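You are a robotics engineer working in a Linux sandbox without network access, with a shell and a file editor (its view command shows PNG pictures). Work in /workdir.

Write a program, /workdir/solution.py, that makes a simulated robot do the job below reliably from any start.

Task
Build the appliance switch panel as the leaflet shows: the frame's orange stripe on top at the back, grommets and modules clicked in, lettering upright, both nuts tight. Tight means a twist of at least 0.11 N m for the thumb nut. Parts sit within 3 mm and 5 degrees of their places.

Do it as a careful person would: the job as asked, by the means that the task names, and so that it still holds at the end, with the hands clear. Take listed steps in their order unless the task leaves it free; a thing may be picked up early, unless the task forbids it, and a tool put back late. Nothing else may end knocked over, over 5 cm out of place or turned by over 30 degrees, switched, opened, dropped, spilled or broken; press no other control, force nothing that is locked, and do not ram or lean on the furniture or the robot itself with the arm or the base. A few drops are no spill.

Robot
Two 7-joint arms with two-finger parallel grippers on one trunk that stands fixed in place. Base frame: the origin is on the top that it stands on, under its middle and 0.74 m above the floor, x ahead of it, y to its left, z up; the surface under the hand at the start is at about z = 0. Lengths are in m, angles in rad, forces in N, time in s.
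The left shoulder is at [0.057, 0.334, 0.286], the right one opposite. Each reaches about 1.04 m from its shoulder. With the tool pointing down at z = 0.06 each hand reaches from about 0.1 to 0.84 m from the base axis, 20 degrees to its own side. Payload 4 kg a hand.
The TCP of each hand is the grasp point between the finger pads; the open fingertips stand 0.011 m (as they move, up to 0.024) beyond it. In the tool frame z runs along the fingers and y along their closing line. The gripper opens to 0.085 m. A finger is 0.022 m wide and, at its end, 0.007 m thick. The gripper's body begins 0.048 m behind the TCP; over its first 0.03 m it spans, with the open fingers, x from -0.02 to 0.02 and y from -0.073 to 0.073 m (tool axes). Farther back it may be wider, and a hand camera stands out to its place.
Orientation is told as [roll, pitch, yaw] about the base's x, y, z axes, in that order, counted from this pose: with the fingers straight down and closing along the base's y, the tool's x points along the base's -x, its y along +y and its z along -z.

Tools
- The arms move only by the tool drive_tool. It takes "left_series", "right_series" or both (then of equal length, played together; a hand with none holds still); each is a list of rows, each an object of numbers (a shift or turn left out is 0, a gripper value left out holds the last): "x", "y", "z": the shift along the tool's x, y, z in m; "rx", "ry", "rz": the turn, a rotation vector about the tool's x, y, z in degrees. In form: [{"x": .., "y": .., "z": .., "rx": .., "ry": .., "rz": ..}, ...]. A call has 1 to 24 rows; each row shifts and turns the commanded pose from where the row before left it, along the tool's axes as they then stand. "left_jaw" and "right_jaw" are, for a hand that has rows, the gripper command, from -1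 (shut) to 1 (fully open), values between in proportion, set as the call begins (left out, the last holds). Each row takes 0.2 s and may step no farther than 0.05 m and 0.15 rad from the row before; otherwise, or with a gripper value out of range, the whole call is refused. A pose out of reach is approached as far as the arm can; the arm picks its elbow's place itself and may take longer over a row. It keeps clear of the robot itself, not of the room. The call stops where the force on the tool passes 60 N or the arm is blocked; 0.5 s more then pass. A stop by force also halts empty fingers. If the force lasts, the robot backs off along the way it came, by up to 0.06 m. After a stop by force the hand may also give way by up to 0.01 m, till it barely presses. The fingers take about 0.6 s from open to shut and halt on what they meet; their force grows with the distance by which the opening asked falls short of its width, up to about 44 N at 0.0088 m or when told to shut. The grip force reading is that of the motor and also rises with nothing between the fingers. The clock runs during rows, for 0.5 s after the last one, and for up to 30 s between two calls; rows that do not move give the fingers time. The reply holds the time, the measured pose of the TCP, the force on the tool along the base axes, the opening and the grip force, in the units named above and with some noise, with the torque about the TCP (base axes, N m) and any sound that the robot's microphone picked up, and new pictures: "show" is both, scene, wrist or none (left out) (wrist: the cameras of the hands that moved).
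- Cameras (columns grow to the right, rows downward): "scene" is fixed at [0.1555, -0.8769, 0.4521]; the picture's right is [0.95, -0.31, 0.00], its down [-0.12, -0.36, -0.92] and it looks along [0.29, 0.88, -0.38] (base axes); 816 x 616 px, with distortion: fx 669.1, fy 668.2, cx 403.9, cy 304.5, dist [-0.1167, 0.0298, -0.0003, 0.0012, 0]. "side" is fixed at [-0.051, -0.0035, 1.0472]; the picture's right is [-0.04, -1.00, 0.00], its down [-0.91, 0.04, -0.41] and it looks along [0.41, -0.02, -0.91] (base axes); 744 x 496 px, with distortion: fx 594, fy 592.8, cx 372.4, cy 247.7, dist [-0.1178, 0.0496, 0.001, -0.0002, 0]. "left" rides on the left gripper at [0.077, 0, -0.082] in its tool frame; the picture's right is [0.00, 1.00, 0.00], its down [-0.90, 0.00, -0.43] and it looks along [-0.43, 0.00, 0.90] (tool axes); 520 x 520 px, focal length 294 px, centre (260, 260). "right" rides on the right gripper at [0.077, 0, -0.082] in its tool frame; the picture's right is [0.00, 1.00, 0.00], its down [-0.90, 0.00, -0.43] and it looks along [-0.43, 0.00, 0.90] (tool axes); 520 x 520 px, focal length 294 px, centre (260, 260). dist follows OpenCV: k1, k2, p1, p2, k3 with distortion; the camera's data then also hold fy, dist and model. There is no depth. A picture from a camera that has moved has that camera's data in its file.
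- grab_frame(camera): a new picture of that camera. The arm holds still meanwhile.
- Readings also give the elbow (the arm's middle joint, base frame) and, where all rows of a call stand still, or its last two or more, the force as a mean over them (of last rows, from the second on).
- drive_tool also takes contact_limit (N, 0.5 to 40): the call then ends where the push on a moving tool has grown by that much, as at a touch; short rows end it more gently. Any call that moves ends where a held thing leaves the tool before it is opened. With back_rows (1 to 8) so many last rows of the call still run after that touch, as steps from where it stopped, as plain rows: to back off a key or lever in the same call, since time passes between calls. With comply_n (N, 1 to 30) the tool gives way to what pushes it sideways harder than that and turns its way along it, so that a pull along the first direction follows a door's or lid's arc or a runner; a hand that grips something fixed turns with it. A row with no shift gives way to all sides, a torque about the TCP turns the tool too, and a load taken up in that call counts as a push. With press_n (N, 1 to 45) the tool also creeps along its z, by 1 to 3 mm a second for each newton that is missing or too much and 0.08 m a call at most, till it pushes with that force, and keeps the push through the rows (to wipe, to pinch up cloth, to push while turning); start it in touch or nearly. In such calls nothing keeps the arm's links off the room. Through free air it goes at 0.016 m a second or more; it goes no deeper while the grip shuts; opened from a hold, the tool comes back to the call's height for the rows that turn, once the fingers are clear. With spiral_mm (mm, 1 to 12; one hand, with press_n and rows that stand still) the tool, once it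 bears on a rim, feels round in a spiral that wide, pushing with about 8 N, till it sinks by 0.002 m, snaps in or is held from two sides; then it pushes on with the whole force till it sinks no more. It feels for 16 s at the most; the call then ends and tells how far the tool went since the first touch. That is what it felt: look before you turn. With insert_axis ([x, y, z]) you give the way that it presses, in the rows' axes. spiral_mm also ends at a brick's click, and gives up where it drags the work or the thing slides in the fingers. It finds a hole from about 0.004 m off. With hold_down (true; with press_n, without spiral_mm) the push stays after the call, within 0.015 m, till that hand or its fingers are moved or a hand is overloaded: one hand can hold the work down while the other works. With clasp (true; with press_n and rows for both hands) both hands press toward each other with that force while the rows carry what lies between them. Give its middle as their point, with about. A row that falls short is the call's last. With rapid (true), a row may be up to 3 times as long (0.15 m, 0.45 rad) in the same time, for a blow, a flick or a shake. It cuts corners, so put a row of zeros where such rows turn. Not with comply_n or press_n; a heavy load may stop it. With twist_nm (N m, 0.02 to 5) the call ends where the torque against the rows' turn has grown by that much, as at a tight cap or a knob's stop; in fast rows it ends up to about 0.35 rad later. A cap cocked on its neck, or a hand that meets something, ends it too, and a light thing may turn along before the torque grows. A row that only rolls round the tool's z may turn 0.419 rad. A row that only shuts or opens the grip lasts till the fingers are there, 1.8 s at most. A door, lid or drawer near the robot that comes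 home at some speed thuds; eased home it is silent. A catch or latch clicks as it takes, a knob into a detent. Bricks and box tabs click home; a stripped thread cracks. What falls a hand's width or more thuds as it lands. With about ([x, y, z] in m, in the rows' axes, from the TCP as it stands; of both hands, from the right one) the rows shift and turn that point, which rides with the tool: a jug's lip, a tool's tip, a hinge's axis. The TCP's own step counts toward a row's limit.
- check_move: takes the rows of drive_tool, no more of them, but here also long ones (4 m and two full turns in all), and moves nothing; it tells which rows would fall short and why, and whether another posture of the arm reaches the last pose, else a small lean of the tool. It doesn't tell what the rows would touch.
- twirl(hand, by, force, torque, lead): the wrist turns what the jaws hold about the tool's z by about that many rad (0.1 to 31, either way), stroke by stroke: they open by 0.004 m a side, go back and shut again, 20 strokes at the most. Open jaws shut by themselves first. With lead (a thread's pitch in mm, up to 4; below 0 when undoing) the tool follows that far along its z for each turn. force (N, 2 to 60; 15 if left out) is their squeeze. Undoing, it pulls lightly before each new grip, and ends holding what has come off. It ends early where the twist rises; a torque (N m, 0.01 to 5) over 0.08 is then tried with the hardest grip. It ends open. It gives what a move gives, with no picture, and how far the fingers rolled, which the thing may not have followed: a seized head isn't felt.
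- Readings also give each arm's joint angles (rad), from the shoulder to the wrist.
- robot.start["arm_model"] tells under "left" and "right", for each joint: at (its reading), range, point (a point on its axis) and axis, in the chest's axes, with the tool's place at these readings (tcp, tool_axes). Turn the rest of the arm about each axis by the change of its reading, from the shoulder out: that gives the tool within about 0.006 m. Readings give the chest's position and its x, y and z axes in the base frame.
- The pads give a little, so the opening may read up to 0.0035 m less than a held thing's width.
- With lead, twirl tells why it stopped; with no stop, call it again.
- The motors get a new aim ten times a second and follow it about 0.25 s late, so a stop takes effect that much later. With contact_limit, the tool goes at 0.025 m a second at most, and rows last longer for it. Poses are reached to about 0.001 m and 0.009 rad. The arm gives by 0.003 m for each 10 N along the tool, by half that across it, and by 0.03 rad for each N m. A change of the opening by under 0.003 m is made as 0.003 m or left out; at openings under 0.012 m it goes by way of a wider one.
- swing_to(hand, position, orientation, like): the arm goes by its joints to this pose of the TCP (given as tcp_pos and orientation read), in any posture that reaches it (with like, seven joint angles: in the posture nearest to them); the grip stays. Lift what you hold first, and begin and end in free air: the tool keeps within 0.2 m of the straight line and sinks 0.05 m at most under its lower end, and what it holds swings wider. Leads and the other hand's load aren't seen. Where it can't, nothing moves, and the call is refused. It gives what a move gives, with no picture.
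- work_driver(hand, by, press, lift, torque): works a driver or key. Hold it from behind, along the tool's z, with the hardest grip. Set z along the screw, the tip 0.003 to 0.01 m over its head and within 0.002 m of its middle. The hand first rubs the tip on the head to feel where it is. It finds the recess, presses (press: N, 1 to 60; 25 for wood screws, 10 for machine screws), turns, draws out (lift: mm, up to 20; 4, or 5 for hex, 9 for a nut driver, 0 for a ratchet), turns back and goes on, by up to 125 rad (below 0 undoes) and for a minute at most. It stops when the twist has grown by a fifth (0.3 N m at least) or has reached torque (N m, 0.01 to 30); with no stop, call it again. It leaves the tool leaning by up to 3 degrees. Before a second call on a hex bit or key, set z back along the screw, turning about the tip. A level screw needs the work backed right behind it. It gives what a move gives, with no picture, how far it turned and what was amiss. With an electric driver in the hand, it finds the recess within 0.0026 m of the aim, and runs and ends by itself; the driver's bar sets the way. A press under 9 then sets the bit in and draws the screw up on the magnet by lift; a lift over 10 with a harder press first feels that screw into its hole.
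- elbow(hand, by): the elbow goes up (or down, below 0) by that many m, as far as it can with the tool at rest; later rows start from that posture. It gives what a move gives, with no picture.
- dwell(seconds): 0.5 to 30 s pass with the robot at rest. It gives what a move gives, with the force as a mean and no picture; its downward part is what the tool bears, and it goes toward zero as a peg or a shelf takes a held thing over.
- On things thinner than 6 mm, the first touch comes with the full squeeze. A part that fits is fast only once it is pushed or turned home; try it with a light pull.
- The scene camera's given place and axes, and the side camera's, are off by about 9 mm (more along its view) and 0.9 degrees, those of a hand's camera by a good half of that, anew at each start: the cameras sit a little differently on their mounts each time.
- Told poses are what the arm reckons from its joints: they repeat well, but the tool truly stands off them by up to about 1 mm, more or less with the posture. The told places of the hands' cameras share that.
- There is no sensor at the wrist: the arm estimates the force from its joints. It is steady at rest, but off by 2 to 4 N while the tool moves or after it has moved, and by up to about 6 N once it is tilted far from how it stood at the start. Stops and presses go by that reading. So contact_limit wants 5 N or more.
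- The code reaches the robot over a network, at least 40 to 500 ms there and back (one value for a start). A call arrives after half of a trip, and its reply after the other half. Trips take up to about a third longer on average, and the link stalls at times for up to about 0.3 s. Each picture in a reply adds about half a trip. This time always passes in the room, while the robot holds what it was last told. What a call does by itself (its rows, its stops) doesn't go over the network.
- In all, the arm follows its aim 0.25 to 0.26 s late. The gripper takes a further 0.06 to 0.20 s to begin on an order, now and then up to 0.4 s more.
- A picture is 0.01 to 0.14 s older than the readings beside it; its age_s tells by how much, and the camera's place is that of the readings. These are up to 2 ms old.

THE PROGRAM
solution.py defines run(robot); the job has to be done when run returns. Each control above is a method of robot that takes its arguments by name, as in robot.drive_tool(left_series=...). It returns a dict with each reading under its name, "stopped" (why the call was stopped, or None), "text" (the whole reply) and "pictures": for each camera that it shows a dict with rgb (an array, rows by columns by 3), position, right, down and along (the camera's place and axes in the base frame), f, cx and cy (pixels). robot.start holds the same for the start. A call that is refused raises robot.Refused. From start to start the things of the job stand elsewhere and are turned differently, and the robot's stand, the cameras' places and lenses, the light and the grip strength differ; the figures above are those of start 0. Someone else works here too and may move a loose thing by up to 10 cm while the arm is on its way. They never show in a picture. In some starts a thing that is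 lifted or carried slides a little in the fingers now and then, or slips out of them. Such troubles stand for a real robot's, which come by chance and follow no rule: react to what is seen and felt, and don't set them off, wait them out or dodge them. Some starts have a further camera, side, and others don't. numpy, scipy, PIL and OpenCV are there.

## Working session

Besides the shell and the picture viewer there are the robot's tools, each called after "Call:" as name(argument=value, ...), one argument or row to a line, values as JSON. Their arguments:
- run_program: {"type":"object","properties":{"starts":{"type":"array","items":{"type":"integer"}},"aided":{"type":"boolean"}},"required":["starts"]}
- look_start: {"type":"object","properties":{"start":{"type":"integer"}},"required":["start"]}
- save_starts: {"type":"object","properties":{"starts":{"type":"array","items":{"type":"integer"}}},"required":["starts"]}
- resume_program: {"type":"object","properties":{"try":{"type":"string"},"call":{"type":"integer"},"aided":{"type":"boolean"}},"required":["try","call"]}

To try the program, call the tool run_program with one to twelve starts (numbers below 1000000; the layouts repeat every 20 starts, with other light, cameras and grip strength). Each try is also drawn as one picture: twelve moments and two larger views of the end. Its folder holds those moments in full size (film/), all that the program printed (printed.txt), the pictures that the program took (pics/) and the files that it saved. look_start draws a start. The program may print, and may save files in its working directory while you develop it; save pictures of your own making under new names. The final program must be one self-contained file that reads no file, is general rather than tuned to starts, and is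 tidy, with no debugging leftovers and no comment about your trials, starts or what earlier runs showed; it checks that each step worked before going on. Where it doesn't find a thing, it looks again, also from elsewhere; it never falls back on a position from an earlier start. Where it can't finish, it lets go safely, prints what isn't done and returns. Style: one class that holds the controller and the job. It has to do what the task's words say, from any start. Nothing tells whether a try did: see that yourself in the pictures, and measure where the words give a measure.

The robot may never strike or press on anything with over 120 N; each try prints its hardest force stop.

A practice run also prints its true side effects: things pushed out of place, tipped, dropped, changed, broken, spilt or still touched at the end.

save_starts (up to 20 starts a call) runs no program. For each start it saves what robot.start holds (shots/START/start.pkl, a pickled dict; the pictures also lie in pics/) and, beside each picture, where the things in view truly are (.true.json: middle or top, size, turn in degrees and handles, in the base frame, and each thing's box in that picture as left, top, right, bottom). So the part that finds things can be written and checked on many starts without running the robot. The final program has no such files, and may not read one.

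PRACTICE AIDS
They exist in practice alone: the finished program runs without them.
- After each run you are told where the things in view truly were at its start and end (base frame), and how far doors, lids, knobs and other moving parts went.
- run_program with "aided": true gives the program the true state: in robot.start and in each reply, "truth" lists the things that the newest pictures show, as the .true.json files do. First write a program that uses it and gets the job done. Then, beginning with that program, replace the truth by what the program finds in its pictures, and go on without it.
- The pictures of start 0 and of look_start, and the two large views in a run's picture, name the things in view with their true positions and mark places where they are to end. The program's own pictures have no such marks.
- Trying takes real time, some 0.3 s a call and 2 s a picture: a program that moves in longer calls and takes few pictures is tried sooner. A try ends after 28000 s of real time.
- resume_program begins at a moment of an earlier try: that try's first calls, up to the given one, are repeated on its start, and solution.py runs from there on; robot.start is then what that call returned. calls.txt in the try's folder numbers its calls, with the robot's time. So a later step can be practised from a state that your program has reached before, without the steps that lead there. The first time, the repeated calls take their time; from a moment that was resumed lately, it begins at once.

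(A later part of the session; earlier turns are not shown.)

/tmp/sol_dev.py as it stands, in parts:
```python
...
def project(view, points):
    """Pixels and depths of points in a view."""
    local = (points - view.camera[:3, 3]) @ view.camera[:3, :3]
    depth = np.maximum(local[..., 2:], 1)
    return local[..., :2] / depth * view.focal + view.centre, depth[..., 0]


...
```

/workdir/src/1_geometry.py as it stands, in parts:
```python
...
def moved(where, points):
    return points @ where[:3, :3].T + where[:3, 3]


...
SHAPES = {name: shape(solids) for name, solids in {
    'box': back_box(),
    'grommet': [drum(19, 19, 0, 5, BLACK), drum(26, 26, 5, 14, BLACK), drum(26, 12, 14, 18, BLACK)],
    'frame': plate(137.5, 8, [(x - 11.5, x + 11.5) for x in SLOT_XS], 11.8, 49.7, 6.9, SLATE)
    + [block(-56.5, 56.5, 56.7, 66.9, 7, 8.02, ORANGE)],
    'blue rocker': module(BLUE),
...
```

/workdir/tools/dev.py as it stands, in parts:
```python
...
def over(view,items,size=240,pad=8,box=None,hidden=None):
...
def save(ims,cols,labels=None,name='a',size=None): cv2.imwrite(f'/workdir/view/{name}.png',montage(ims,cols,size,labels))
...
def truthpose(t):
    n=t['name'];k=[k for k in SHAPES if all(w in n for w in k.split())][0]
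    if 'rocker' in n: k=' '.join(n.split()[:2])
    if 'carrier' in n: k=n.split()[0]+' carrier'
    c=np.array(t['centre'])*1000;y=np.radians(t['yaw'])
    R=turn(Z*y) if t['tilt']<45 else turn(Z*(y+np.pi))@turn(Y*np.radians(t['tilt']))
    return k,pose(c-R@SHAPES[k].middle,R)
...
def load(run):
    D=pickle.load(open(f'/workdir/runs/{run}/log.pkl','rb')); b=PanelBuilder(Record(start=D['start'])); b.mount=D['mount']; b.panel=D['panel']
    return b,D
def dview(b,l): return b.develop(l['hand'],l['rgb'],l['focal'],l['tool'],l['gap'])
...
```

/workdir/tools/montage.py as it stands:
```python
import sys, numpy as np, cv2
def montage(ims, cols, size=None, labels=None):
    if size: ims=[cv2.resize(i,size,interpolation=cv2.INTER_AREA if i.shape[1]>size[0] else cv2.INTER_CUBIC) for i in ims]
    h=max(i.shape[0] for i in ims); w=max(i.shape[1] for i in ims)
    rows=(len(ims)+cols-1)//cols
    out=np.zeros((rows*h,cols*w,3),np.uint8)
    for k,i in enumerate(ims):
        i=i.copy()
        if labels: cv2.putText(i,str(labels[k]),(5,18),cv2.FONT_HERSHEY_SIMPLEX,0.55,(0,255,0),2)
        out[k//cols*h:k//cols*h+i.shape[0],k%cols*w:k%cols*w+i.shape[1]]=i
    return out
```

```bash
cd /workdir; cat src/2_vision.py src/3_detect.py
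```

```text
# ---------------------------------------------------------------- vision

def project(view, points):
    """Pixels and depths of points in a view."""
    local = (points - view.camera[:3, 3]) @ view.camera[:3, :3]
    depth = np.maximum(local[..., 2:], 1)
    return local[..., :2] / depth * view.focal + view.centre, depth[..., 0]


def rays_through(view, pixels):
    """Rays of unit depth through pixels."""
    flat = (pixels - view.centre) / view.focal
    return flat @ view.camera[:3, :2].T + view.camera[:3, 2]


def ground(view, pixels, height):
    """Where the rays through pixels meet a level plane."""
    rays = rays_through(view, pixels)
    return view.camera[:3, 3] + rays * (height - view.camera[2, 3]) / np.minimum(rays[..., 2:], -0.05)


def render(view, model, where, pixels):
    """The depth and the face of a model at each pixel."""
    back = inverse(where)
    return cast(model, moved(back, view.camera[:3, 3]), rays_through(view, pixels) @ back[:3, :3].T)


def pick_from(image, pixels, outside=0):
    """The values of an image at the nearest pixels."""
    u, v = np.moveaxis(np.rint(pixels).astype(int), -1, 0)
    height, width = image.shape[:2]
    values = image[v.clip(0, height - 1), u.clip(0, width - 1)]
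    values[(u < 0) | (v < 0) | (u >= width) | (v >= height)] = outside
    return values


def footprint(view, things, margin=0):
    """The mask of the pixels that some boxes cover."""
    mask = np.zeros(view.rgb.shape[:2], np.uint8)
    for box in things:
        pixels, depth = project(view, box_corners(box))
        if (depth > 1).any():
            hull = cv2.convexHull(np.rint(pixels.clip(-2e4, 2e4)).astype(np.int32))
            cv2.fillConvexPoly(mask, hull, 1)
    return cv2.dilate(mask, np.ones((2 * margin + 1,) * 2, np.uint8)) > 0


def visible_edges(view, model, where, hidden):
    """Points on the edges of a model that show in a view, with their pixels and the edges' normals there."""
    ends = project(view, moved(where, model.edges))[0]
    along = ends[:, 1] - ends[:, 0]
    length = np.linalg.norm(along, axis=1)
    spacing = np.clip(np.ptp(ends[:, 0], axis=0).max() / 25, 2, 9)
    count = np.clip(np.rint(length / spacing), 1, 60).astype(int) * (length > 0.8)
    edge = np.repeat(np.arange(len(count)), count)
    share = (np.arange(len(edge)) - np.repeat(np.cumsum(count) - count, count) + 0.5) / count[edge]
    points = model.edges[edge, 0] + (model.edges[edge, 1] - model.edges[edge, 0]) * share[:, None]
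    pixels, depth = project(view, moved(where, points))
    normal = (along[edge] / length[edge, None])[:, ::-1] * (1, -1)
    (one, face), (two, other) = (render(view, model, where, pixels + normal * side) for side in (-0.05, 0.05))
    one, two = np.minimum(one, 1e6), np.minimum(two, 1e6)
    crease = (model.normals[face] * model.normals[other]).sum(1) < 0.8
    shows = (np.abs(one - two) > 1.5) | crease | (model.paints[face] != model.paints[other])
    shows &= (np.abs(np.minimum(one, two) - depth) < 0.4) & ~pick_from(hidden, pixels, True)
    return Record(points=points[shows], pixels=pixels[shows], normal=normal[shows],
                  outline=(np.minimum(face, other) < 0)[shows])


def match_edges(view, edges, reach):
    """How far along its normal the picture's edge lies from each model edge point, and how clear it is."""
    if not len(edges.pixels):
        return np.zeros(0), np.zeros(0)
    steps = np.arange(-2 * reach - 2, 2 * reach + 2.01, 0.5)
    tangent = edges.normal[:, ::-1] * (1, -1)
    probes = (edges.pixels[:, None, None] + edges.normal[:, None, None] * steps[:, None, None]
              + tangent[:, None, None] * np.array([-1.2, 0, 1.2])[:, None]).astype(np.float32)
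    profile = cv2.remap(view.rgb, probes.reshape(len(probes), -1, 2), None, cv2.INTER_LINEAR,
                        borderMode=cv2.BORDER_REPLICATE).reshape(*probes.shape[:3], 3).mean(2)
    slope = np.linalg.norm(gaussian_filter1d(profile, 1.2, axis=1, order=1), axis=2) * 2
    inner = slope[:, 1:-1]
    peaks = inner * ((inner >= slope[:, :-2]) & (inner > slope[:, 2:]))
    best = (np.sqrt(peaks) * np.exp(-steps[1:-1] ** 2 / (2 * reach ** 2))).argmax(1) + 1
    before, peak, after = (slope[np.arange(len(best)), best + k] for k in (-1, 0, 1))
    fine = np.clip((before - after) / np.minimum(before - 2 * peak + after, -1e-6), -1, 1) / 4
    return steps[best] + fine, np.clip(peak / 12, 0, 1)


def nudged(where, twist):
    """A pose turned about its own origin and shifted, both along the base axes."""
    return pose(where[:3, 3] + twist[3:], turn(twist[:3]) @ where[:3, :3])


def align(views, model, where, freedom, reaches, mount_freedom=None, hidden=None):
    """Fits a model's edges to pictures.

    The rows of freedom are the twists by which the pose may be off, each about as large as is likely.
    With mount_freedom the seat of the views' camera is fitted too, and the views are corrected by it.
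    """
    mount_freedom = np.zeros((0, 6)) if mount_freedom is None else mount_freedom
    split = len(freedom)
    total = np.zeros(split + len(mount_freedom))
    for reach in reaches:
        matches = []
        for view in views:
            edges = visible_edges(view, model, where, view.hidden if hidden is None else hidden)
            offset, strength = match_edges(view, edges, reach)
            matches.append((edges, edges.pixels + edges.normal * offset[:, None], strength))
        for _ in range(3):
            normal_matrix, gradient = np.eye(len(total)), total.copy()
            for view, (edges, target, strength) in zip(views, matches):
                points = moved(where, edges.points)
                pixels, depth = project(view, points)
                error = ((pixels - target) * edges.normal).sum(1)
                slant = ((pixels - view.centre) * edges.normal).sum(1)
                pull = np.c_[edges.normal * view.focal, -slant] / depth[:, None]
                push = pull @ view.camera[:3, :3].T
                local = moved(inverse(view.camera), points)
                rows = np.c_[np.c_[np.cross(points - where[:3, 3], push), push] @ freedom.T,
                             -np.c_[np.cross(local, pull), pull] @ mount_freedom.T]
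                scale = max(reach / 3, 0.3)
                weight = strength ** 2 / (1 + (error / scale) ** 2) / (3 * scale) ** 2
                normal_matrix += rows.T @ (rows * weight[:, None])
                gradient += rows.T @ (error * weight)
            step = -np.linalg.solve(normal_matrix, gradient)
            total += step
            where = nudged(where, step[:split] @ freedom)
            for view in views:
                view.camera = view.camera @ nudged(np.eye(4), step[split:] @ mount_freedom)
    return where


def edge_support(view, model, where, hidden=None):
    """The share of a model's visible edge points that lie on an edge of the picture."""
    edges = visible_edges(view, model, where, view.hidden if hidden is None else hidden)
    offset, strength = match_edges(view, edges, 1)
    return (strength / (1 + (offset / 0.7) ** 4)).sum() / (len(offset) + 1)


# How each paint looks beside the bench: lightness and its spread, warmth, greenness,
# and the spread along and across its hue.
LOOKS = {
    BENCH: (-0.15, 0.28, 0.0, 0.0, 0.035, 0.014),
    WHITE: (0.0, 0.38, -0.135, -0.027, 0.04, 0.016),
    CAVITY: (-0.5, 0.4, -0.15, -0.027, 0.05, 0.018),
    BLUE: (-0.5, 0.35, -0.95, -0.1, 0.26, 0.05),
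    YELLOW: (-0.3, 0.3, 1.2, 0.48, 0.3, 0.05),
    GREEN: (-0.6, 0.35, -0.38, 0.45, 0.16, 0.06),
    BLACK: (-1.15, 0.26, -0.25, -0.04, 0.07, 0.025),
    RED: (-0.65, 0.35, 0.72, -0.39, 0.22, 0.06),
    BROWN: (-0.85, 0.3, 0.31, -0.05, 0.09, 0.03),
    BRASS: (-0.25, 0.35, 0.65, 0.16, 0.17, 0.04),
    SLATE: (-0.55, 0.32, -0.24, -0.04, 0.05, 0.018),
    ORANGE: (-0.1, 0.25, 0.8, 0.03, 0.17, 0.04),
    BOARD: (0.15, 0.25, 0.09, 0.012, 0.035, 0.014),
    STEEL: (0.1, 0.4, -0.19, -0.036, 0.05, 0.018),
    HOLE: (-0.8, 0.25, 0.0, 0.0, 0.12, 0.025),
}

# The ways in which a thing can lie, as its direction that then points down.
FLAT, OVERTURNED = (0, 0, -1), (0, 0, 1)
RESTS = {
    'grommet': [FLAT, OVERTURNED, (1, 0, 0)],
    'nut': [FLAT, OVERTURNED, (1, 0, 0)],
    'carrier': [FLAT, (1, 0, 0), (0, 1, 0), OVERTURNED],
    'module': [FLAT, (1, 0, -0.075), (0, 1, -0.135), OVERTURNED],
    'rocker': [FLAT, (1, 0, -0.075), (-1, 0, -0.075), (0, 1, -0.135), (0, -1, -0.135), (0, 0.13, 1)],
}
# The height and the half sizes of the rectangles by which the large things are found.
OUTLINES = {'box': [(BOARD_TOP, 100, 95), (RIM_TOP, 69, 69)], 'frame': [(21, 69, 69)], 'cover': [(22, 73, 73)]}
KEY_PAINT = {'grommet': BLACK, 'frame': SLATE, 'blue rocker': BLUE, 'yellow rocker': YELLOW,
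             'green rocker': GREEN, 'black rocker': BLACK, 'fuse module': WHITE, 'brown carrier': BROWN,
             'red carrier': RED, 'cover': BRASS, 'nut': BRASS}
LYING = np.diag([0.01, 0.01, 0.2, 5, 5, 0.2])
LOOSE = np.diag([0.1, 0.1, 0.1, 6, 6, 6])


def family(kind):
    return kind.split()[-1]


def facing_leaflet(where):
    """Of the two poses in which the box looks alike, the one with its back away from the robot."""
    return where if where[0, 1] > 0 else where @ pose(axes=turn(np.pi * Z))


def tints(rgb):
    """Lightness, warmth and greenness of each pixel, on a logarithmic scale."""
    red, green, blue = np.moveaxis(np.log(cv2.GaussianBlur(rgb, (0, 0), 0.7) + 12), 2, 0)
    light = (red + green + blue) / 3
    return np.stack([light, red - blue + 0.1 * light, green - (red + blue) / 2], 2)


def likeness(view, paint):
    """How much each pixel looks like a paint, from 0 to 1."""
    if paint not in view.likeness:
        light, light_spread, warmth, green, along, across = LOOKS[paint]
        hue = unit(np.array([warmth, green] if np.hypot(warmth, green) > 0.3 else [1, 0.17]))
        scale = np.array([[1 / light_spread, 0, 0], [0, *hue / along], [0, -hue[1] / across, hue[0] / across]])
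        shift = -scale @ (view.bench + (light, warmth, green))
        distance = np.square(cv2.transform(view.tints, np.c_[scale, shift])).sum(2)
        view.likeness[paint] = 1 / (1 + (distance / 9) ** 3)
    return view.likeness[paint]


def evidence(view, paint):
    """What each pixel says for a thing of this paint being there rather than none."""
    return (likeness(view, paint) - 0.4 - 0.3 * likeness(view, BENCH)) * ~view.hidden


def laid(model, down, angle, at):
    """The pose of a model that lies with one direction down and its middle over a point."""
    down = unit(np.array(down, float))
    axes = turn(angle * Z) @ turn(np.pi * X if down[2] > 0.999 else swing(down, -Z))
    middle = axes @ model.middle
    return pose(at - middle * (1, 1, 0) - Z * (model.corners @ axes[2]).min(), axes)


def patch(view, point, radius, cells):
    """A square grid of pixels round a point, no finer than the picture, and its step."""
    centre, depth = project(view, point)
    half = radius * view.focal / depth * 1.15
    step = max(2 * half / cells, 1)
    line = np.arange(-np.ceil(half / step), np.ceil(half / step) + 1) * step
    return np.stack(np.meshgrid(line, line), 2) + np.rint(centre), step


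def seeds(view, kind, height):
    """Points of a level where the picture has about a thing's worth of its paint, the likeliest first."""
    model = SHAPES[kind]
    level = height + model.middle[2]
    size = model.radius * view.focal / (view.camera[2, 3] - level)
    shrink = max(size / 6, 1)
    paint = cv2.resize(likeness(view, KEY_PAINT[kind]) * ~view.hidden, None, fx=1 / shrink, fy=1 / shrink,
                       interpolation=cv2.INTER_AREA)
    near, wide = (cv2.GaussianBlur(paint, (0, 0), size / shrink * k, borderType=cv2.BORDER_CONSTANT)
                  for k in ((0.8, 2.4) if model.radius > 50 else (0.4, 1.2)))
    peak = near - wide * (model.radius < 50)
    v, u = np.nonzero((peak == cv2.dilate(peak, np.ones((9, 9), np.uint8))) & (peak > 0.07))
    order = np.argsort(-peak[v, u])
    return ground(view, (np.c_[u, v][order] + 0.5) * shrink - 0.5, level) * (1, 1, 0) + height * Z


def guesses(view, kind, at, count):
    """The poses near a point in which a thing's paints cover the picture best."""
    model = SHAPES[kind]
    middle = at + model.middle[2] * Z
    pixels, step = patch(view, middle, model.radius, 30)
    slack = int(len(pixels) * 0.4)
    line = np.arange(-(len(pixels) // 2) - slack, len(pixels) // 2 + slack + 1) * step
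    centre = pixels[len(pixels) // 2, len(pixels) // 2]
    window = np.stack(np.meshgrid(line, line), 2) + centre
    maps = {paint: pick_from(cv2.blur(evidence(view, paint), (int(step),) * 2), window)
            for paint in np.unique(model.paints)}
    found = []
    for down in RESTS[family(kind)]:
        plain = down in (FLAT, OVERTURNED) and family(kind) != 'rocker'
        angles = [0] if plain and kind in ('nut', 'grommet') else np.arange(0, 180 if plain else 360, 15)
        tried = []
        for angle in np.radians(angles):
            where = laid(model, down, angle, at)
            face = render(view, model, where, pixels.reshape(-1, 2))[1].reshape(pixels.shape[:2])
            worth = sum(cv2.matchTemplate(image, np.float32((model.paints[face] == paint) & (face >= 0)), cv2.TM_CCORR)
                        for paint, image in maps.items())
            _, best, _, corner = cv2.minMaxLoc(worth)
            shift = np.diff(ground(view, centre + np.outer([0, step], np.subtract(corner, slack)), middle[2]), axis=0)
            tried.append((best, pose(shift[0]) @ where))
        found += [guess for k, guess in enumerate(tried)
                  if guess[0] >= max(tried[k - 1][0], tried[(k + 1) % len(tried)][0])]
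    found.sort(key=lambda guess: -guess[0])
    return [where for worth, where in found[:count] if worth > max(0.6 * found[0][0], 0)]


def outline_guesses(view, kind, at, spread):
    """The poses near a point in which the rectangles of a large thing lie best on the picture's edges."""
    cell = 2.5
    line = np.arange(-spread - 110, spread + 110, cell)
    grid = np.stack(np.meshgrid(line, line, 0), 3)[:, :, 0]
    image = view.tints @ np.float32([1, 1, 0])
    image[view.hidden] = np.nan
    best, where = -1, None
    for angle in np.radians(np.arange(0, 180 if kind == 'box' else 90, 2)):
        level, worth = pose(at * (1, 1, 0), turn(angle * Z)), 0
        for height, *half in OUTLINES[kind]:
            pixels = np.float32(project(view, moved(lifted(level, height), grid))[0])
            top = cv2.remap(image, pixels, None, cv2.INTER_LINEAR, borderValue=np.nan)
            for axis, (offset, length) in zip((1, 0), (half, half[::-1])):
                step = np.nan_to_num(np.abs(np.gradient(top, axis=axis))).clip(0, 0.1)
                side = cv2.blur(step, (2, int(2 * length / cell))[::1 if axis else -1])
                worth = worth + sum(np.roll(side, sign * round(offset / cell), axis) for sign in (-1, 1))
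        worth[np.abs(grid).max(2) > spread] = 0
        if worth.max() > best:
            best, where = worth.max(), level @ pose(grid.reshape(-1, 3)[worth.argmax()])
    where = lifted(where, OUTLINES[kind][0][0] - SHAPES[kind].span[2, 1]) if kind != 'box' else where
    return [where @ pose(axes=turn(k * QUARTER * Z)) for k in range(4 if kind == 'frame' else 2)]


def appraise(view, kind, where, grid):
    """How well a thing in a pose explains a grid of pixels."""
    model = SHAPES[kind]
    pixels = grid.reshape(-1, 2)
    face = render(view, model, where, pixels)[1]
    seen = ~pick_from(view.hidden, pixels, True)
    inside = (face >= 0) & seen
    match, leak = np.zeros(len(face)), np.zeros(len(face))
    for paint in np.unique(model.paints[face[inside]]):
        like = pick_from(likeness(view, paint), pixels)
        match[model.paints[face] == paint] = like[model.paints[face] == paint]
        leak = np.maximum(leak, like)
    silhouette = np.uint8(face >= 0).reshape(grid.shape[:2])
    near, far = (cv2.dilate(silhouette, np.ones((size, size), np.uint8)).ravel() > 0 for size in (3, 9))
    border = far & ~near & seen
    bench = pick_from(likeness(view, BENCH), pixels)
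    region = np.unique(np.c_[np.rint(model.normals * 4), model.paints], axis=0, return_inverse=True)[1][face] + 1
    region = (region * (face >= 0))[seen]
    colours = pick_from(view.tints, pixels)[seen] * (1, 2, 2)
    means = np.stack([np.bincount(region, channel) for channel in colours.T], 1)
    means /= np.maximum(np.bincount(region), 1)[:, None]
    area = (np.linalg.norm(grid[0, 1] - grid[0, 0]) * project(view, where[:3, 3])[1] / view.focal) ** 2
    return Record(kind=kind, where=where, shown=inside.sum() / max((face >= 0).sum(), 1),
                  match=match[inside].sum() / max(inside.sum(), 1),
                  leak=(leak * (1 - bench))[border].sum() / max(border.sum(), 1),
                  worth=(match - 0.4 - 0.3 * bench)[inside].sum() * area,
                  mottle=np.linalg.norm(colours - means[region], axis=1).sum() * area,
                  edges=edge_support(view, model, where))


def candidates(view, kind, at, count=8, spread=45):
    """A thing's likely poses near a point, fitted to the edges and appraised."""
    model = SHAPES[kind]
    if kind in OUTLINES:
        freedom = LYING + np.diag([0, 0, 0, 0, 0, 6]) if kind == 'box' else LOOSE
        found = [align([view], model, where, freedom, (4, 3, 2, 1.5, 1, 1))
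                 for where in outline_guesses(view, kind, at, spread)]
    else:
        found = [align([view], model, where, LYING, (2.5, 1.5, 1, 1)) for where in guesses(view, kind, at, count)]
    if not found:
        return []
    grid = patch(view, moved(found[0], model.middle), model.radius * 1.2, 90)[0]
    return [appraise(view, kind, where, grid) for where in found]
```

```bash
cd /workdir; cat src/4_hand.py src/5_motion.py src/6_look.py
```

```text
# ---------------------------------------------------------------- the hand

HANDS = ('left', 'right')
DOWN = np.diag([1.0, -1, -1])
UPPER_ARM, FOREARM, WRIST_BACK = 420, 314, 310
NEAREST, FARTHEST = 256, 716
WIDEST = 85


def hand_axes(heading, lean=0):
    """A hand that points down with its camera toward a heading, then leans toward the camera's side."""
    return turn(heading * Z) @ turn(lean * Y) @ DOWN


def finger_length(gap):
    """How far the fingertips stand beyond the TCP at an opening."""
    return np.sqrt(57.5 ** 2 - (gap / 2 - 5.6) ** 2) - 33


def hand_boxes(where, gap):
    """The room that a hand takes: fingers, linkage, body, camera and wrist."""
    tip, half = finger_length(gap), gap / 2
    spans = []
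    for side in (-1, 1):
        spans += [(-11, 11, side * half, side * (half + 7.5), tip - 38, tip),
                  (-8, 8, side * (half + 7), side * (half + 14), tip - 42, tip - 6),
                  (-16, 16, side * half, side * (half + 33), tip - 62, tip - 38)]
    return boxes(where, spans + [(-20, 20, -77, 77, -95, -48), (-42, 42, -42, 42, -330, -98),
                                 (-57, -36, -20, 20, -121, -84), (40, 99, -16, 16, -125, -84),
                                 (30, 83, -52, 52, -175, -138)])


def rows_along(start, path, stride=45.0, sweep=0.14):
    """The rows that lead from a pose through others."""
    rows = []
    for goal in path:
        vector = turn_vector(start[:3, :3].T @ goal[:3, :3])
        way = goal[:3, 3] - start[:3, 3]
        count = int(max(np.ceil(np.linalg.norm(way) / stride), np.ceil(np.linalg.norm(vector) / sweep), 1))
        for k in range(count):
            shift = way @ start[:3, :3] @ turn(vector * k / count) / count / 1000
            rows.append(dict(zip(('x', 'y', 'z', 'rx', 'ry', 'rz'), map(float, [*shift, *np.degrees(vector / count)]))))
        start = goal
    return rows


def split_axes(axes):
    """A hand's axes as a tilt (a rotation vector) and a heading."""
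    tilt = swing(-Z, axes[:, 2])
    return tilt, bearing(turn(-tilt) @ axes[:, 0])


STILL = {'x': 0.0}
MAST = np.vstack([boxes(pose(), [(-47, 47, -47, 47, 0, 55), (-125, 45, -28, 28, 55, 115)]),
                  boxes(pose((-10, 0, 100), turn(-0.24 * Y)), [(-20, 20, -20, 20, 0, 700)])])
BENCH_GRID = np.stack(np.meshgrid(np.arange(-200, 900, 5.0), np.arange(-750, 750, 5.0), 0, indexing='ij'), 3)[:, :, 0]


class PanelBuilder:
    """Holds the controller of both arms, what is known of the bench, and the job."""

    def __init__(self, robot):
        self.robot = robot
        self.reading = robot.start
        self.heard = ''
        self.shoulder, self.roll_sign, self.told_mount = {}, {}, {}
        for hand in HANDS:
            arm = robot.start['arm_model'][hand]
            self.shoulder[hand] = 1000 * (np.array(arm['point'][0]) * (1, 1, 0) + robot.start['chest position'])
            self.roll_sign[hand] = np.sign(np.dot(arm['axis'][6], arm['tool_axes'][2]))
            self.told_mount[hand] = inverse(self.tool(hand)) @ self.told_camera(robot.start['pictures'][hand])
        self.mount = dict(self.told_mount)
        self.parked = set()
        self.held = None
        self.panel = {}
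        self.fixtures = np.vstack([boxes(pose(), [(-2000, 2000, -2000, 2000, -100, 0)]), MAST]
                                  + [boxes(pose(at), [(-48, 48, -48, 48, -at[2], 50)]) for at in self.shoulder.values()])
        self.parts = []
        self.bench_tint = {}
        self.free = np.zeros(BENCH_GRID.shape[:2], bool)

    # ------------------------------------------------------------ readings

    def tool(self, hand):
        axes = Rotation.from_euler('xyz', self.reading[hand + '_orientation']).as_matrix() @ np.diag([-1, 1, -1])
        return pose(1000 * np.array(self.reading[hand + '_tcp_pos']), axes)

    def gap(self, hand):
        return 1000 * self.reading[hand + '_gripper_width']

    def roll(self, hand):
        return self.roll_sign[hand] * self.reading[hand + '_joint angles'][6]

    @staticmethod
    def told_camera(picture):
        axes = np.stack([picture['right'], picture['down'], picture['along']], 1)
        return pose(1000 * np.array(picture['position']), Rotation.from_matrix(axes).as_matrix())

    def note(self, reply):
        """Keeps the readings and sounds of a reply, and gives why its call was stopped."""
        self.reading = reply
        self.heard += str(reply.get('heard') or '')
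        return reply['stopped']

    # ------------------------------------------------------------ reach

    def posture(self, hand, where):
        """The distance from shoulder to wrist, and the wrist's bend and roll, with the elbow up and a little out."""
        pointing = where[:3, 2]
        line = where[:3, 3] - WRIST_BACK * pointing - self.shoulder[hand]
        reach = np.linalg.norm(line)
        ahead = line / reach
        out = unit(np.cross(Z, ahead)) * np.sign(self.shoulder[hand][1])
        up = unit(Z - ahead * ahead[2])
        along = np.clip((UPPER_ARM ** 2 - FOREARM ** 2 + reach ** 2) / (2 * reach), -UPPER_ARM, UPPER_ARM)
        elbow = along * ahead + np.sqrt(UPPER_ARM ** 2 - along ** 2) * (0.96 * up + 0.28 * out)
        forearm = unit(line - elbow)
        return reach, np.arccos(forearm @ pointing), np.arctan2(-forearm @ where[:3, 1], forearm @ where[:3, 0])

    def strain(self, hand, where):
        """How awkward a pose is for an arm: 0 at ease, inf out of reach."""
        reach, bend, roll = self.posture(hand, where)
        if not (NEAREST <= reach <= FARTHEST and bend < 1.95):
            return np.inf
        return (max(290 - reach, reach - 640, 0) / 40 + max(0.45 - bend, bend - 1.75, 0) * 6
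                + max(abs(roll) - 2.6, 0) * 2)

    def glide(self, hand, start, goal, laps):
        """Poses along the line between two others, bent out round the shoulder, with some extra laps of heading."""
        (tilt, heading), (last_tilt, last_heading) = split_axes(start[:3, :3]), split_axes(goal[:3, :3])
        sweep = wrapped(last_heading - heading) + 2 * np.pi * laps
        way = goal[:3, 3] - start[:3, 3]
        count = int(max(np.linalg.norm(way) / 44, np.hypot(sweep, np.linalg.norm(last_tilt - tilt)) / 0.135)) + 1
        path = []
        for share in np.arange(1, count) / count:
            axes = turn(tilt + share * (last_tilt - tilt)) @ hand_axes(heading + share * sweep)
            at = start[:3, 3] + share * way
            line = at - WRIST_BACK * axes[:, 2] - self.shoulder[hand]
            level = np.hypot(*line[:2])
            fitting = np.clip(level, *np.sqrt(np.maximum(np.square([NEAREST + 10, FARTHEST]) - line[2] ** 2, 150 ** 2)))
            path.append(pose(at + (fitting / level - 1) * line * (1, 1, 0), axes))
        return path + [goal]

    def routes(self, hand, start, roll, goal, gap, load=None):
        """Yields free ways up, across and down to a pose, each with the wrist's roll at its end, the easiest first."""
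        room = self.obstacles(but=load.part if load else None)

        def body(where):
            hand_room = hand_boxes(where, gap)
            return np.vstack([hand_room, boxes(where @ load.grip, SHAPES[load.part.kind].span)]) if load else hand_room

        def raised(where, height):
            parts = body(where)
            lowest = (parts[:, 0, 2] - (np.abs(parts[:, 1:4, 2]) * parts[:, 4]).sum(1)).min()
            return lifted(where, max(height - lowest, 0))

        ends = {}
        for laps in (-1, 0, 1):
            path = [start] + self.glide(hand, start, goal, laps)
            rolls = np.unwrap([roll] + [self.posture(hand, where)[2] for where in path[::2] + [goal]])
            ends[laps] = rolls[-1]
        for laps in sorted(ends, key=lambda laps: max(abs(ends[laps]), 2.9) + 0.01 * abs(laps)):
            if abs(ends[laps]) > 3.7:
                break
            for height in (58, 108, 160, 220, 285):
                top = raised(start, height)
                path = [top] + self.glide(hand, top, raised(goal, height), laps)
                if all(clearance(body(where), room) > 12 for where in path[1:-1]):
                    yield path + [goal], ends[laps]
                    break

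    def reaches(self, hand, path):
        """Asks the robot whether a hand can follow a path from where it is."""
        start = self.tool(hand)
        for coarse in (1, 1.5, 2.2):
            kept = [start]
            for where, after in zip(path, path[1:] + [None]):
                if after is None or (np.array(apart(kept[-1], after)) > (150 * coarse, 0.7 * coarse)).any():
                    kept.append(where)
            if len(kept) <= 25:
                break
        rows = rows_along(start, kept[1:25], 1e4, 4)
        try:
            return 'fall short' not in self.robot.check_move(**{hand + '_series': rows})['text']
        except self.robot.Refused:
            return True

    # ------------------------------------------------------------ moves

    def play(self, hand, rows, gap=None, show='none', **options):
        """Plays rows, in as many calls as they need, and gives why they were stopped."""
        if gap is not None:
            options[hand + '_jaw'] = float(np.clip(2 * gap / WIDEST - 1, -1, 1))
        for first in range(0, len(rows), 24):
            options.update({hand + '_series': rows[first:first + 24], 'show': show if first + 24 >= len(rows) else 'none'})
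            if self.note(self.robot.drive_tool(**options)):
                break
        return self.reading['stopped']

    def follow(self, hand, path, gap=None, stride=45.0, **options):
        return self.play(hand, rows_along(self.tool(hand), path, stride), gap, **options)

    def settle(self, hand, goal, tolerance=0.4):
        """Corrects the hand's pose until it reads as a goal nearby."""
        for _ in range(3):
            distance, angle = apart(self.tool(hand), goal)
            if distance < tolerance and angle < 0.02 * tolerance:
                break
            self.play(hand, rows_along(self.tool(hand), [goal]) + [STILL])

    def set_gap(self, hand, gap):
        self.play(hand, [STILL] * 3, gap)

    def travel(self, hand, goal, gap=None):
        """Takes a hand through free air to a pose, with the other one out of the way. Tells whether it got there."""
        self.park(HANDS[hand == 'left'])
        self.parked.discard(hand)
        return self.cross(hand, goal, gap)

    def cross(self, hand, goal, gap=None):
        for fresh_posture in (False, True):
            if fresh_posture and not self.straighten(hand):
                break
            widest = max(self.gap(hand), gap or 0)
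            for path, _ in self.routes(hand, self.tool(hand), self.roll(hand), goal, widest, self.held):
                if self.reaches(hand, path):
                    stopped = self.follow(hand, path[:1]) if gap and apart(self.tool(hand), path[0])[0] > 5 else None
                    if stopped or self.follow(hand, path[1:] if gap else path, gap):
                        return False
                    distance, angle = apart(self.tool(hand), goal)
                    if distance < 12 and angle < 0.06:
                        return True
                    break
        return False

    def straighten(self, hand):
        """Lifts a hand high and brings its arm back to the posture in which it began."""
        here = self.tool(hand)
        side = np.sign(self.shoulder[hand][1])
        high = pose(self.shoulder[hand] * (1, 1, 0) + (300, -60 * side, 350), hand_axes(-side * QUARTER))
        self.follow(hand, [lifted(here, max(340 - here[2, 3], 0))])
        like = list(self.robot.start[hand + '_joint angles'][:6]) + [0]
        try:
            self.note(self.robot.swing_to(
                hand=hand, position=list(map(float, high[:3, 3] / 1000)), like=like,
                orientation=list(map(float, Rotation.from_matrix(high[:3, :3] @ np.diag([-1, 1, -1])).as_euler('xyz')))))
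        except self.robot.Refused:
            return False
        return True

    def park(self, hand):
        if hand not in self.parked:
            side = np.sign(self.shoulder[hand][1])
            self.cross(hand, pose(self.shoulder[hand] * (1, 1, 0) + (170, 250 * side, 300), hand_axes(0)))
            self.parked.add(hand)

    def obstacles(self, but=None):
        return np.vstack([self.fixtures] + [self.room_of(part) for part in self.parts
                                            if part is not but and part.where is not None])

    @staticmethod
    def room_of(part):
        return boxes(part.where, SHAPES[part.kind].span)

    # ------------------------------------------------------------ looking

    def photo(self, hand):
        """A view from a hand's camera, with the hand at rest."""
        self.play(hand, [STILL], show='wrist')
        picture = self.reading['pictures'][hand]
        axes = self.told_camera(picture)[:3, :3] @ self.told_mount[hand][:3, :3].T
        return self.develop(hand, picture['rgb'], picture['f'], pose(self.tool(hand)[:3, 3], axes), self.gap(hand))

    def develop(self, hand, rgb, focal, tool, gap):
        """Makes a view of a picture: what the fingers hide in it, and its colours beside the bench's."""
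        view = Record(hand=hand, rgb=np.float32(rgb), focal=focal, centre=(np.array(rgb.shape[1::-1]) - 1) / 2,
                      tool=tool, camera=tool @ self.mount[hand], likeness={})
        view.fingers = footprint(view, hand_boxes(tool, gap)[:7], 3 if hand in self.panel else 25)
        view.hidden = view.fingers
        view.tints = tints(view.rgb)
        pixels, depth = project(view, BENCH_GRID[60:156:2, 45:255:2].reshape(-1, 3))
        covered = view.fingers | footprint(view, self.obstacles()[1:], 4)
        sample = pick_from(view.tints, pixels[(depth > 1) & ~pick_from(covered, pixels, True)])
        if len(sample) > 150:
            self.bench_tint[hand] = np.median(sample, 0)
        view.bench = self.bench_tint.setdefault(hand, np.median(view.tints, (0, 1)))
        return view

    def viewpoint(self, hand, target, distance, heading, lean):
        """The hand's pose that puts a point in the part of the picture that is clear of the fingers."""
        axes = hand_axes(heading, lean)
        return pose(target - axes @ moved(self.mount[hand], distance * unit(np.array([0, -0.2, 1]))), axes)

    def look(self, hand, target, distance, headings, leans=(-0.23, -0.5, 0.1, -0.8)):
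        """A view of a point from the best of some headings and leans, or None where none can be reached."""
        room, here = self.obstacles(), self.tool(hand)
        choices = []
        for rank, lean in enumerate(leans):
            for heading in headings:
                where = self.viewpoint(hand, target, distance, heading, lean)
                choices.append((self.strain(hand, where) + 1.5 * rank + 0.2 * apart(here, where)[1], where))
        choices.sort(key=lambda choice: choice[0])
        fitting = [where for cost, where in choices if cost < np.inf and clearance(hand_boxes(where, WIDEST), room) > 20]
        for where in fitting[:3]:
            if self.travel(hand, where, WIDEST):
                return self.photo(hand)
        return None

    def find_box(self):
        """Finds the box from high above, and gives its pose with y toward the leaflet."""
        for hand, x, y in (('right', 340, 0), ('right', 300, -150), ('left', 300, 150), ('right', 450, -100)):
            target = np.array([x, y, 0.0])
            view = self.look(hand, target, 440, (QUARTER, -QUARTER, np.pi))
            best = view and max(candidates(view, 'box', target, spread=220), key=lambda found: found.edges)
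            if best and best.edges > 0.55 and best.match > 0.5 and best.shown > 0.7:
                return pose(best.where[:3, 3] * (1, 1, 0), turn(bearing(facing_leaflet(best.where)[:3, 0]) * Z)), view
        raise RuntimeError('the box was not found')

    def calibrate(self, hand, panel):
        """Views the box from all round, and fits its pose together with the seat of the hand's camera."""
        outward = bearing(panel[:3, 3] - self.shoulder[hand])
        side = np.sign(self.shoulder[hand][1])
        views = []
        for offset, lean, distance in ((2.0, -0.23, 330), (1.0, 0.25, 260), (0, -0.5, 240), (-1.1, 0, 230), (-2.2, 0.2, 270)):
            headings = outward - side * offset + np.array([0, 0.4, -0.4])
            views.append(self.look(hand, panel[:3, 3] + 25 * Z, distance, headings, (lean, lean / 2, -0.23)))
        return self.fit_mount(hand, [view for view in views if view], panel)

    def fit_mount(self, hand, views, panel):
        model = SHAPES['box']
        sightings = []
        for view in views:
            best = max(candidates(view, 'box', panel[:3, 3], spread=40), key=lambda found: found.edges)
            if best.edges > 0.5:
                sightings.append((view, project(view, moved(facing_leaflet(best.where), model.corners))[0]))
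        if len(sightings) < 3:
            raise RuntimeError(f'the {hand} camera could not be matched with the box')
        scales = np.array([[0.002, 0.002, 0.05, 10, 10, 0.4], [0.015, 0.015, 0.015, 6, 6, 8]])

        def misfit(twists):
            corners = moved(nudged(panel, twists[:6] * scales[0]), model.corners)
            errors = [twists]
            for view, pixels in sightings:
                view.camera = view.tool @ self.mount[hand] @ nudged(np.eye(4), twists[6:] * scales[1])
                errors.append((project(view, corners)[0] - pixels).ravel() / 8)
            return np.concatenate(errors)

        twists = least_squares(misfit, np.zeros(12)).x
        misfit(twists)
        views = [view for view, _ in sightings]
        self.panel[hand] = align(views, model, nudged(panel, twists[:6] * scales[0]), np.diag(scales[0]),
                                 (3, 2, 1.5, 1, 1), np.diag(scales[1]))
        self.mount[hand] = inverse(views[0].tool) @ views[0].camera
        return views
```

```bash
cd /workdir; cat tools/dev.py tools/collect.py tools/mk.sh
```

```text
import sys,pickle,json,time,glob,os; sys.path.insert(0,'/workdir/tools')
import numpy as np, cv2
from montage import montage
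np.set_printoptions(precision=2,suppress=True,linewidth=170)
src=''.join(open(f).read() for f in sorted(glob.glob('/workdir/src/[0-9]*.py')))
open('/tmp/sol_dev.py','w').write(src); sys.path.insert(0,'/tmp')
from sol_dev import *
def over(view,items,size=240,pad=8,box=None,hidden=None):
    uv=[visible_edges(view,SHAPES[k] if isinstance(k,str) else k,T,view.hidden if hidden is None else hidden).pixels for k,T in items]
    uv=np.vstack(uv) if uv else np.zeros((0,2))
    if box is None:
        if not len(uv): box=(260,260,520)
        else: c=(uv.max(0)+uv.min(0))/2; box=(c[0],c[1],np.ptp(uv,axis=0).max()+2*pad)
    k=size/box[2]; A=np.array([[-k,0,size/2+k*box[0]],[0,-k,size/2+k*box[1]]])
    im=cv2.warpAffine(np.clip(view.rgb[...,::-1],0,255).astype('u1'),A,(size,size),flags=cv2.INTER_CUBIC)
    im=(255*(im/255.)**0.8).astype('u1')
    for q in uv@A[:,:2].T+A[:,2]: cv2.circle(im,tuple(int(round(a*8)) for a in q),6,(255,0,255),-1,cv2.LINE_AA,3)
    return im
def save(ims,cols,labels=None,name='a',size=None): cv2.imwrite(f'/workdir/view/{name}.png',montage(ims,cols,size,labels))
def rawview(p):
    A=Rotation.from_matrix(np.stack([p['right'],p['down'],p['along']],1)).as_matrix()
    v=Record(rgb=p['rgb'].astype('f4'),camera=pose(np.array(p['position'])*1000,A),focal=p['f'],centre=np.array([259.5,259.5]),likeness={})
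    v.hidden=np.zeros((520,520),bool); v.hidden[305:,:160]=1; v.hidden[305:,360:]=1; v.hidden[470:]=1
    v.tints=tints(v.rgb); uv=np.stack(np.meshgrid(np.arange(0,520.,4),np.arange(0,520.,4)),-1); P=ground(v,uv,0)
    m=(P[...,0]>100)&(P[...,0]<580)&(abs(P[...,1])<550)&~v.hidden[::4,::4]; v.bench=np.median(v.tints[::4,::4][m],0)
    return v
def truthpose(t):
    n=t['name'];k=[k for k in SHAPES if all(w in n for w in k.split())][0]
    if 'rocker' in n: k=' '.join(n.split()[:2])
    if 'carrier' in n: k=n.split()[0]+' carrier'
    c=np.array(t['centre'])*1000;y=np.radians(t['yaw'])
    R=turn(Z*y) if t['tilt']<45 else turn(Z*(y+np.pi))@turn(Y*np.radians(t['tilt']))
    return k,pose(c-R@SHAPES[k].middle,R)
def show(c): return '%s %s yaw %.0f up %.2f shown %.2f match %.2f leak %.2f worth %.0f mottle %.0f edges %.2f'%(c.kind,np.round(c.where[:3,3]),np.degrees(bearing(c.where[:3,0] if abs(c.where[2,2])>.7 else c.where[:3,2])),c.where[2,2],c.shown,c.match,c.leak,c.worth,c.mottle,c.edges)
COLS=np.array([(120,140,160),(255,255,255),(128,128,0),(255,0,0),(0,230,230),(0,160,0),(40,40,40),(0,0,255),(30,60,120),(0,140,200),(150,80,150),(0,100,255),(255,0,255),(255,200,170),(90,90,90)],'u1')
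def classes(v,paints=(BENCH,WHITE,BLUE,YELLOW,GREEN,BLACK,RED,BROWN,BRASS,SLATE,ORANGE,BOARD)):
    L=np.stack([likeness(v,p) for p in paints],2); im=COLS[np.array(paints)[L.argmax(2)]].copy(); im[L.max(2)<0.5]=(0,255,128); im[v.hidden]//=3
    return im[::-1,::-1].copy()
def load(run):
    D=pickle.load(open(f'/workdir/runs/{run}/log.pkl','rb')); b=PanelBuilder(Record(start=D['start'])); b.mount=D['mount']; b.panel=D['panel']
    return b,D
def dview(b,l): return b.develop(l['hand'],l['rgb'],l['focal'],l['tool'],l['gap'])
def drawboxes(im,v,B,col=(0,255,0)):
    for bx in B:
        P,d=project(v,box_corners(bx))
        for i in range(8):
            for k in (1,2,4):
                if not i&k and d[i]>1 and d[i|k]>1: cv2.line(im,tuple(int(a) for a in P[i]),tuple(int(a) for a in P[i|k]),col,1)
    return im
def bgr(v): return np.ascontiguousarray(v.rgb[...,::-1].astype('u1'))

import pickle,time
def run(robot):
    b=PanelBuilder(robot); LOG=[]; tag=['box']
    dev=b.develop
    def develop(hand,rgb,focal,tool,gap):
        LOG.append(dict(tag=tag[0],hand=hand,rgb=rgb,focal=focal,tool=tool,gap=gap,truth=b.reading.get('truth'))); return dev(hand,rgb,focal,tool,gap)
    b.develop=develop
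    cm=robot.check_move
    def chk(**k):
        r=cm(**k)
        if 'fall short' in r['text']: print('CHECK',tag,r['text'][:260])
        return r
    robot.check_move=chk
    st=b.straighten
    def stra(h): r=st(h); print('STRAIGHTEN',tag,h,r); return r
    b.straighten=stra
    truth=robot.start['truth']
    try:
        panel,_=b.find_box()
        b.fixtures=np.vstack([b.fixtures,boxes(panel,[(-100,100,-95,95,0,18),(-70,70,-70,70,0,85)]),boxes(panel@pose((0,215,0),turn(-0.61*X)),[(-230,230,0,60,0,330)])])
        for hand in ('right','left'):
            tag[0]='cal'; V=b.calibrate(hand,panel); d=inverse(b.told_mount[hand])@b.mount[hand]
            print(hand,'mount',np.round(np.degrees(turn_vector(d[:3,:3])),2),np.round(d[:3,3],2),'panel',np.round(b.panel[hand][:3,3],2),np.round(np.degrees(turn_vector(b.panel[hand][:3,:3])),2),[round(float(edge_support(v,SHAPES['box'],b.panel[hand])),2) for v in V])
            s=-1 if hand=='left' else 1; hx=bearing(panel[:3,0]); tag[0]='survey'
            for x,y in ((130,120),(370,120),(330,-180),(90,-240)):
                if not b.look(hand,moved(panel,np.array([s*x,y,0.])),320,(hx,hx+np.pi,hx-QUARTER)): print('no view',hand,x,y)
            for t in truth:
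                c=np.array(t['centre'])*1000
                if (hand=='right')!=((c-panel[:3,3])@panel[:3,0]>-60): continue
                tag[0]=t['name']; y=np.radians(t['yaw']); big='frame' in t['name'] or 'cover' in t['name']
                room=b.obstacles(); opts=[]
                for hd,lean in ([(y+np.pi,.45),(y,0),(y+np.pi,0)] if t['tilt']>45 else [(y,0),(y+np.pi,0)])+[(y+k*QUARTER,-.5) for k in range(4)]:
                    A=hand_axes(hd,lean); W=pose(c*(1,1,0)+Z*(150 if big else 75)-A[:,2]*23,A)
                    if b.strain(hand,W)<2 and clearance(hand_boxes(W,55),room)>10: opts.append(W)
                if opts and b.travel(hand,opts[0],85 if big else 55): b.photo(hand)
                else: print('unreached',t['name'],c)
        print('time',b.reading['time'],len(LOG))
    finally:
        pickle.dump(dict(log=LOG,truth=truth,start={k:v for k,v in robot.start.items()},mount=b.mount,panel=b.panel),open('log.pkl','wb'))
#!/bin/bash
# usage: mk.sh [extra files]  -> builds /workdir/solution.py
cat /workdir/src/[0-9]*.py "$@" > /workdir/solution.py; python3 -m py_compile /workdir/solution.py
```

View /workdir/view/a.png

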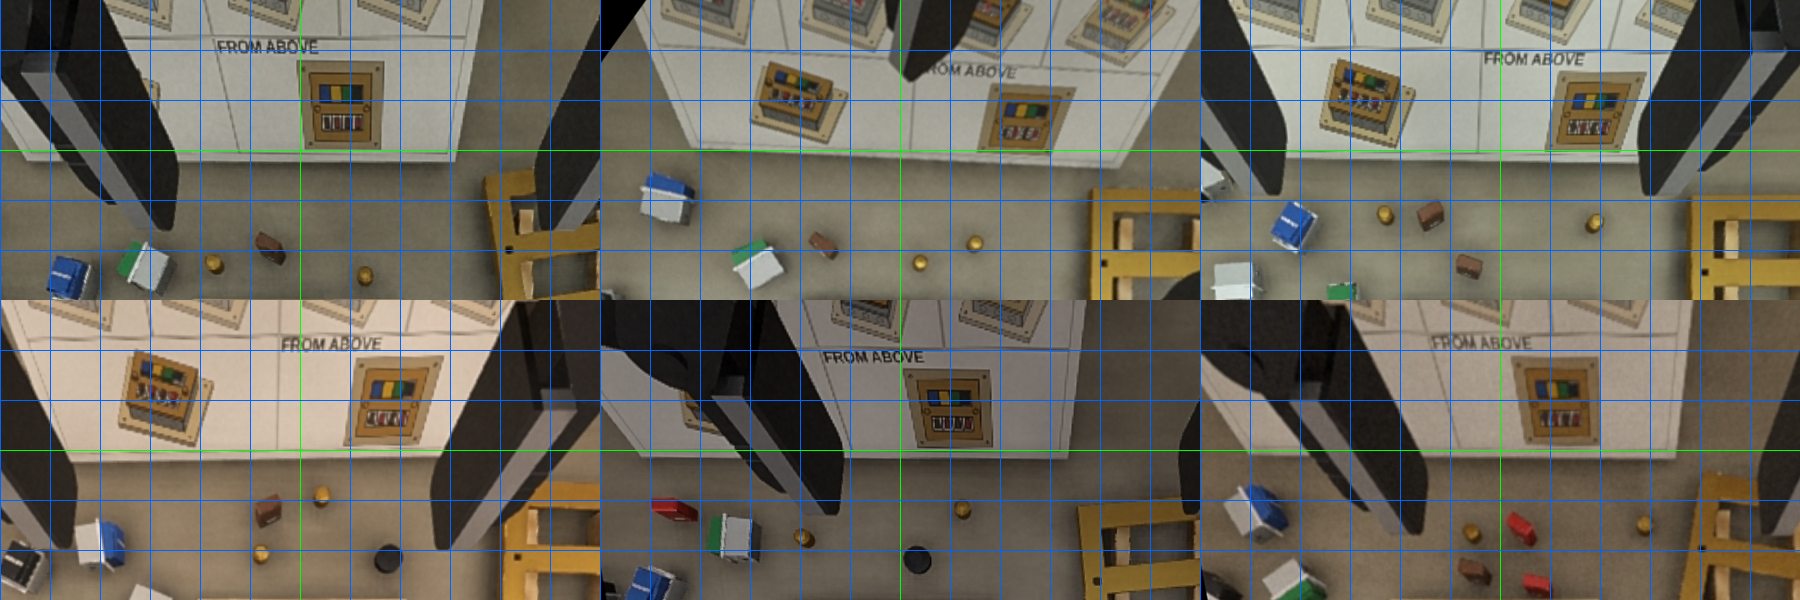

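```bash
cd /workdir; export OMP_NUM_THREADS=1; cat > /tmp/a.py <<'E'
exec(open('/workdir/tools/dev.py').read())
ims=[];lab=[]
for run in ('009_start1','010_start7','010_start14'):
    b,D=load(run)
    T={t['name']:t for t in D['truth']}
    for l in D['log']:
        if l['tag'] in T and ('carrier' in l['tag'] or 'fuse' in l['tag']):
            v=dview(b,l); k,W=truthpose(T[l['tag']]); c=project(v,moved(W,SHAPES[k].middle))[0]
            ims.append(over(v,[],size=225,box=(c[0],c[1],110))); lab.append(l['tag'][:22])
save(ims[:24],8,lab[:24])
print(json.dumps(D['truth'][:3]))
print([ (t['name'],t.get('handles')) for t in D['truth']])
E
python3 /tmp/a.py
```

```text
[{"name": "grid frame", "centre": [0.247, -0.309, 0.014], "size": [0.137, 0.137, 0.008], "yaw": -92.0, "tilt": 9, "foot_top_z": [0.0, 0.028]}, {"name": "brown fuse carrier", "centre": [0.545, -0.008, 0.016], "size": [0.012, 0.024, 0.031], "yaw": -154.0, "tilt": 0, "foot_top_z": [0.0, 0.031]}, {"name": "red fuse carrier", "centre": [0.396, 0.241, 0.016], "size": [0.012, 0.024, 0.031], "yaw": 168.0, "tilt": 0, "foot_top_z": [0.0, 0.031]}]
[('grid frame', None), ('brown fuse carrier', None), ('red fuse carrier', None), ('brown fuse carrier', None), ('red fuse carrier', None), ('brass cover plate', None), ('cable grommet', None), ('cable grommet', None), ('blue rocker module', None), ('fuse module', None), ('yellow rocker module', None), ('fuse module', None), ('green rocker module', None), ('fuse module', None), ('black rocker module', None), ('fuse module', None)]
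```

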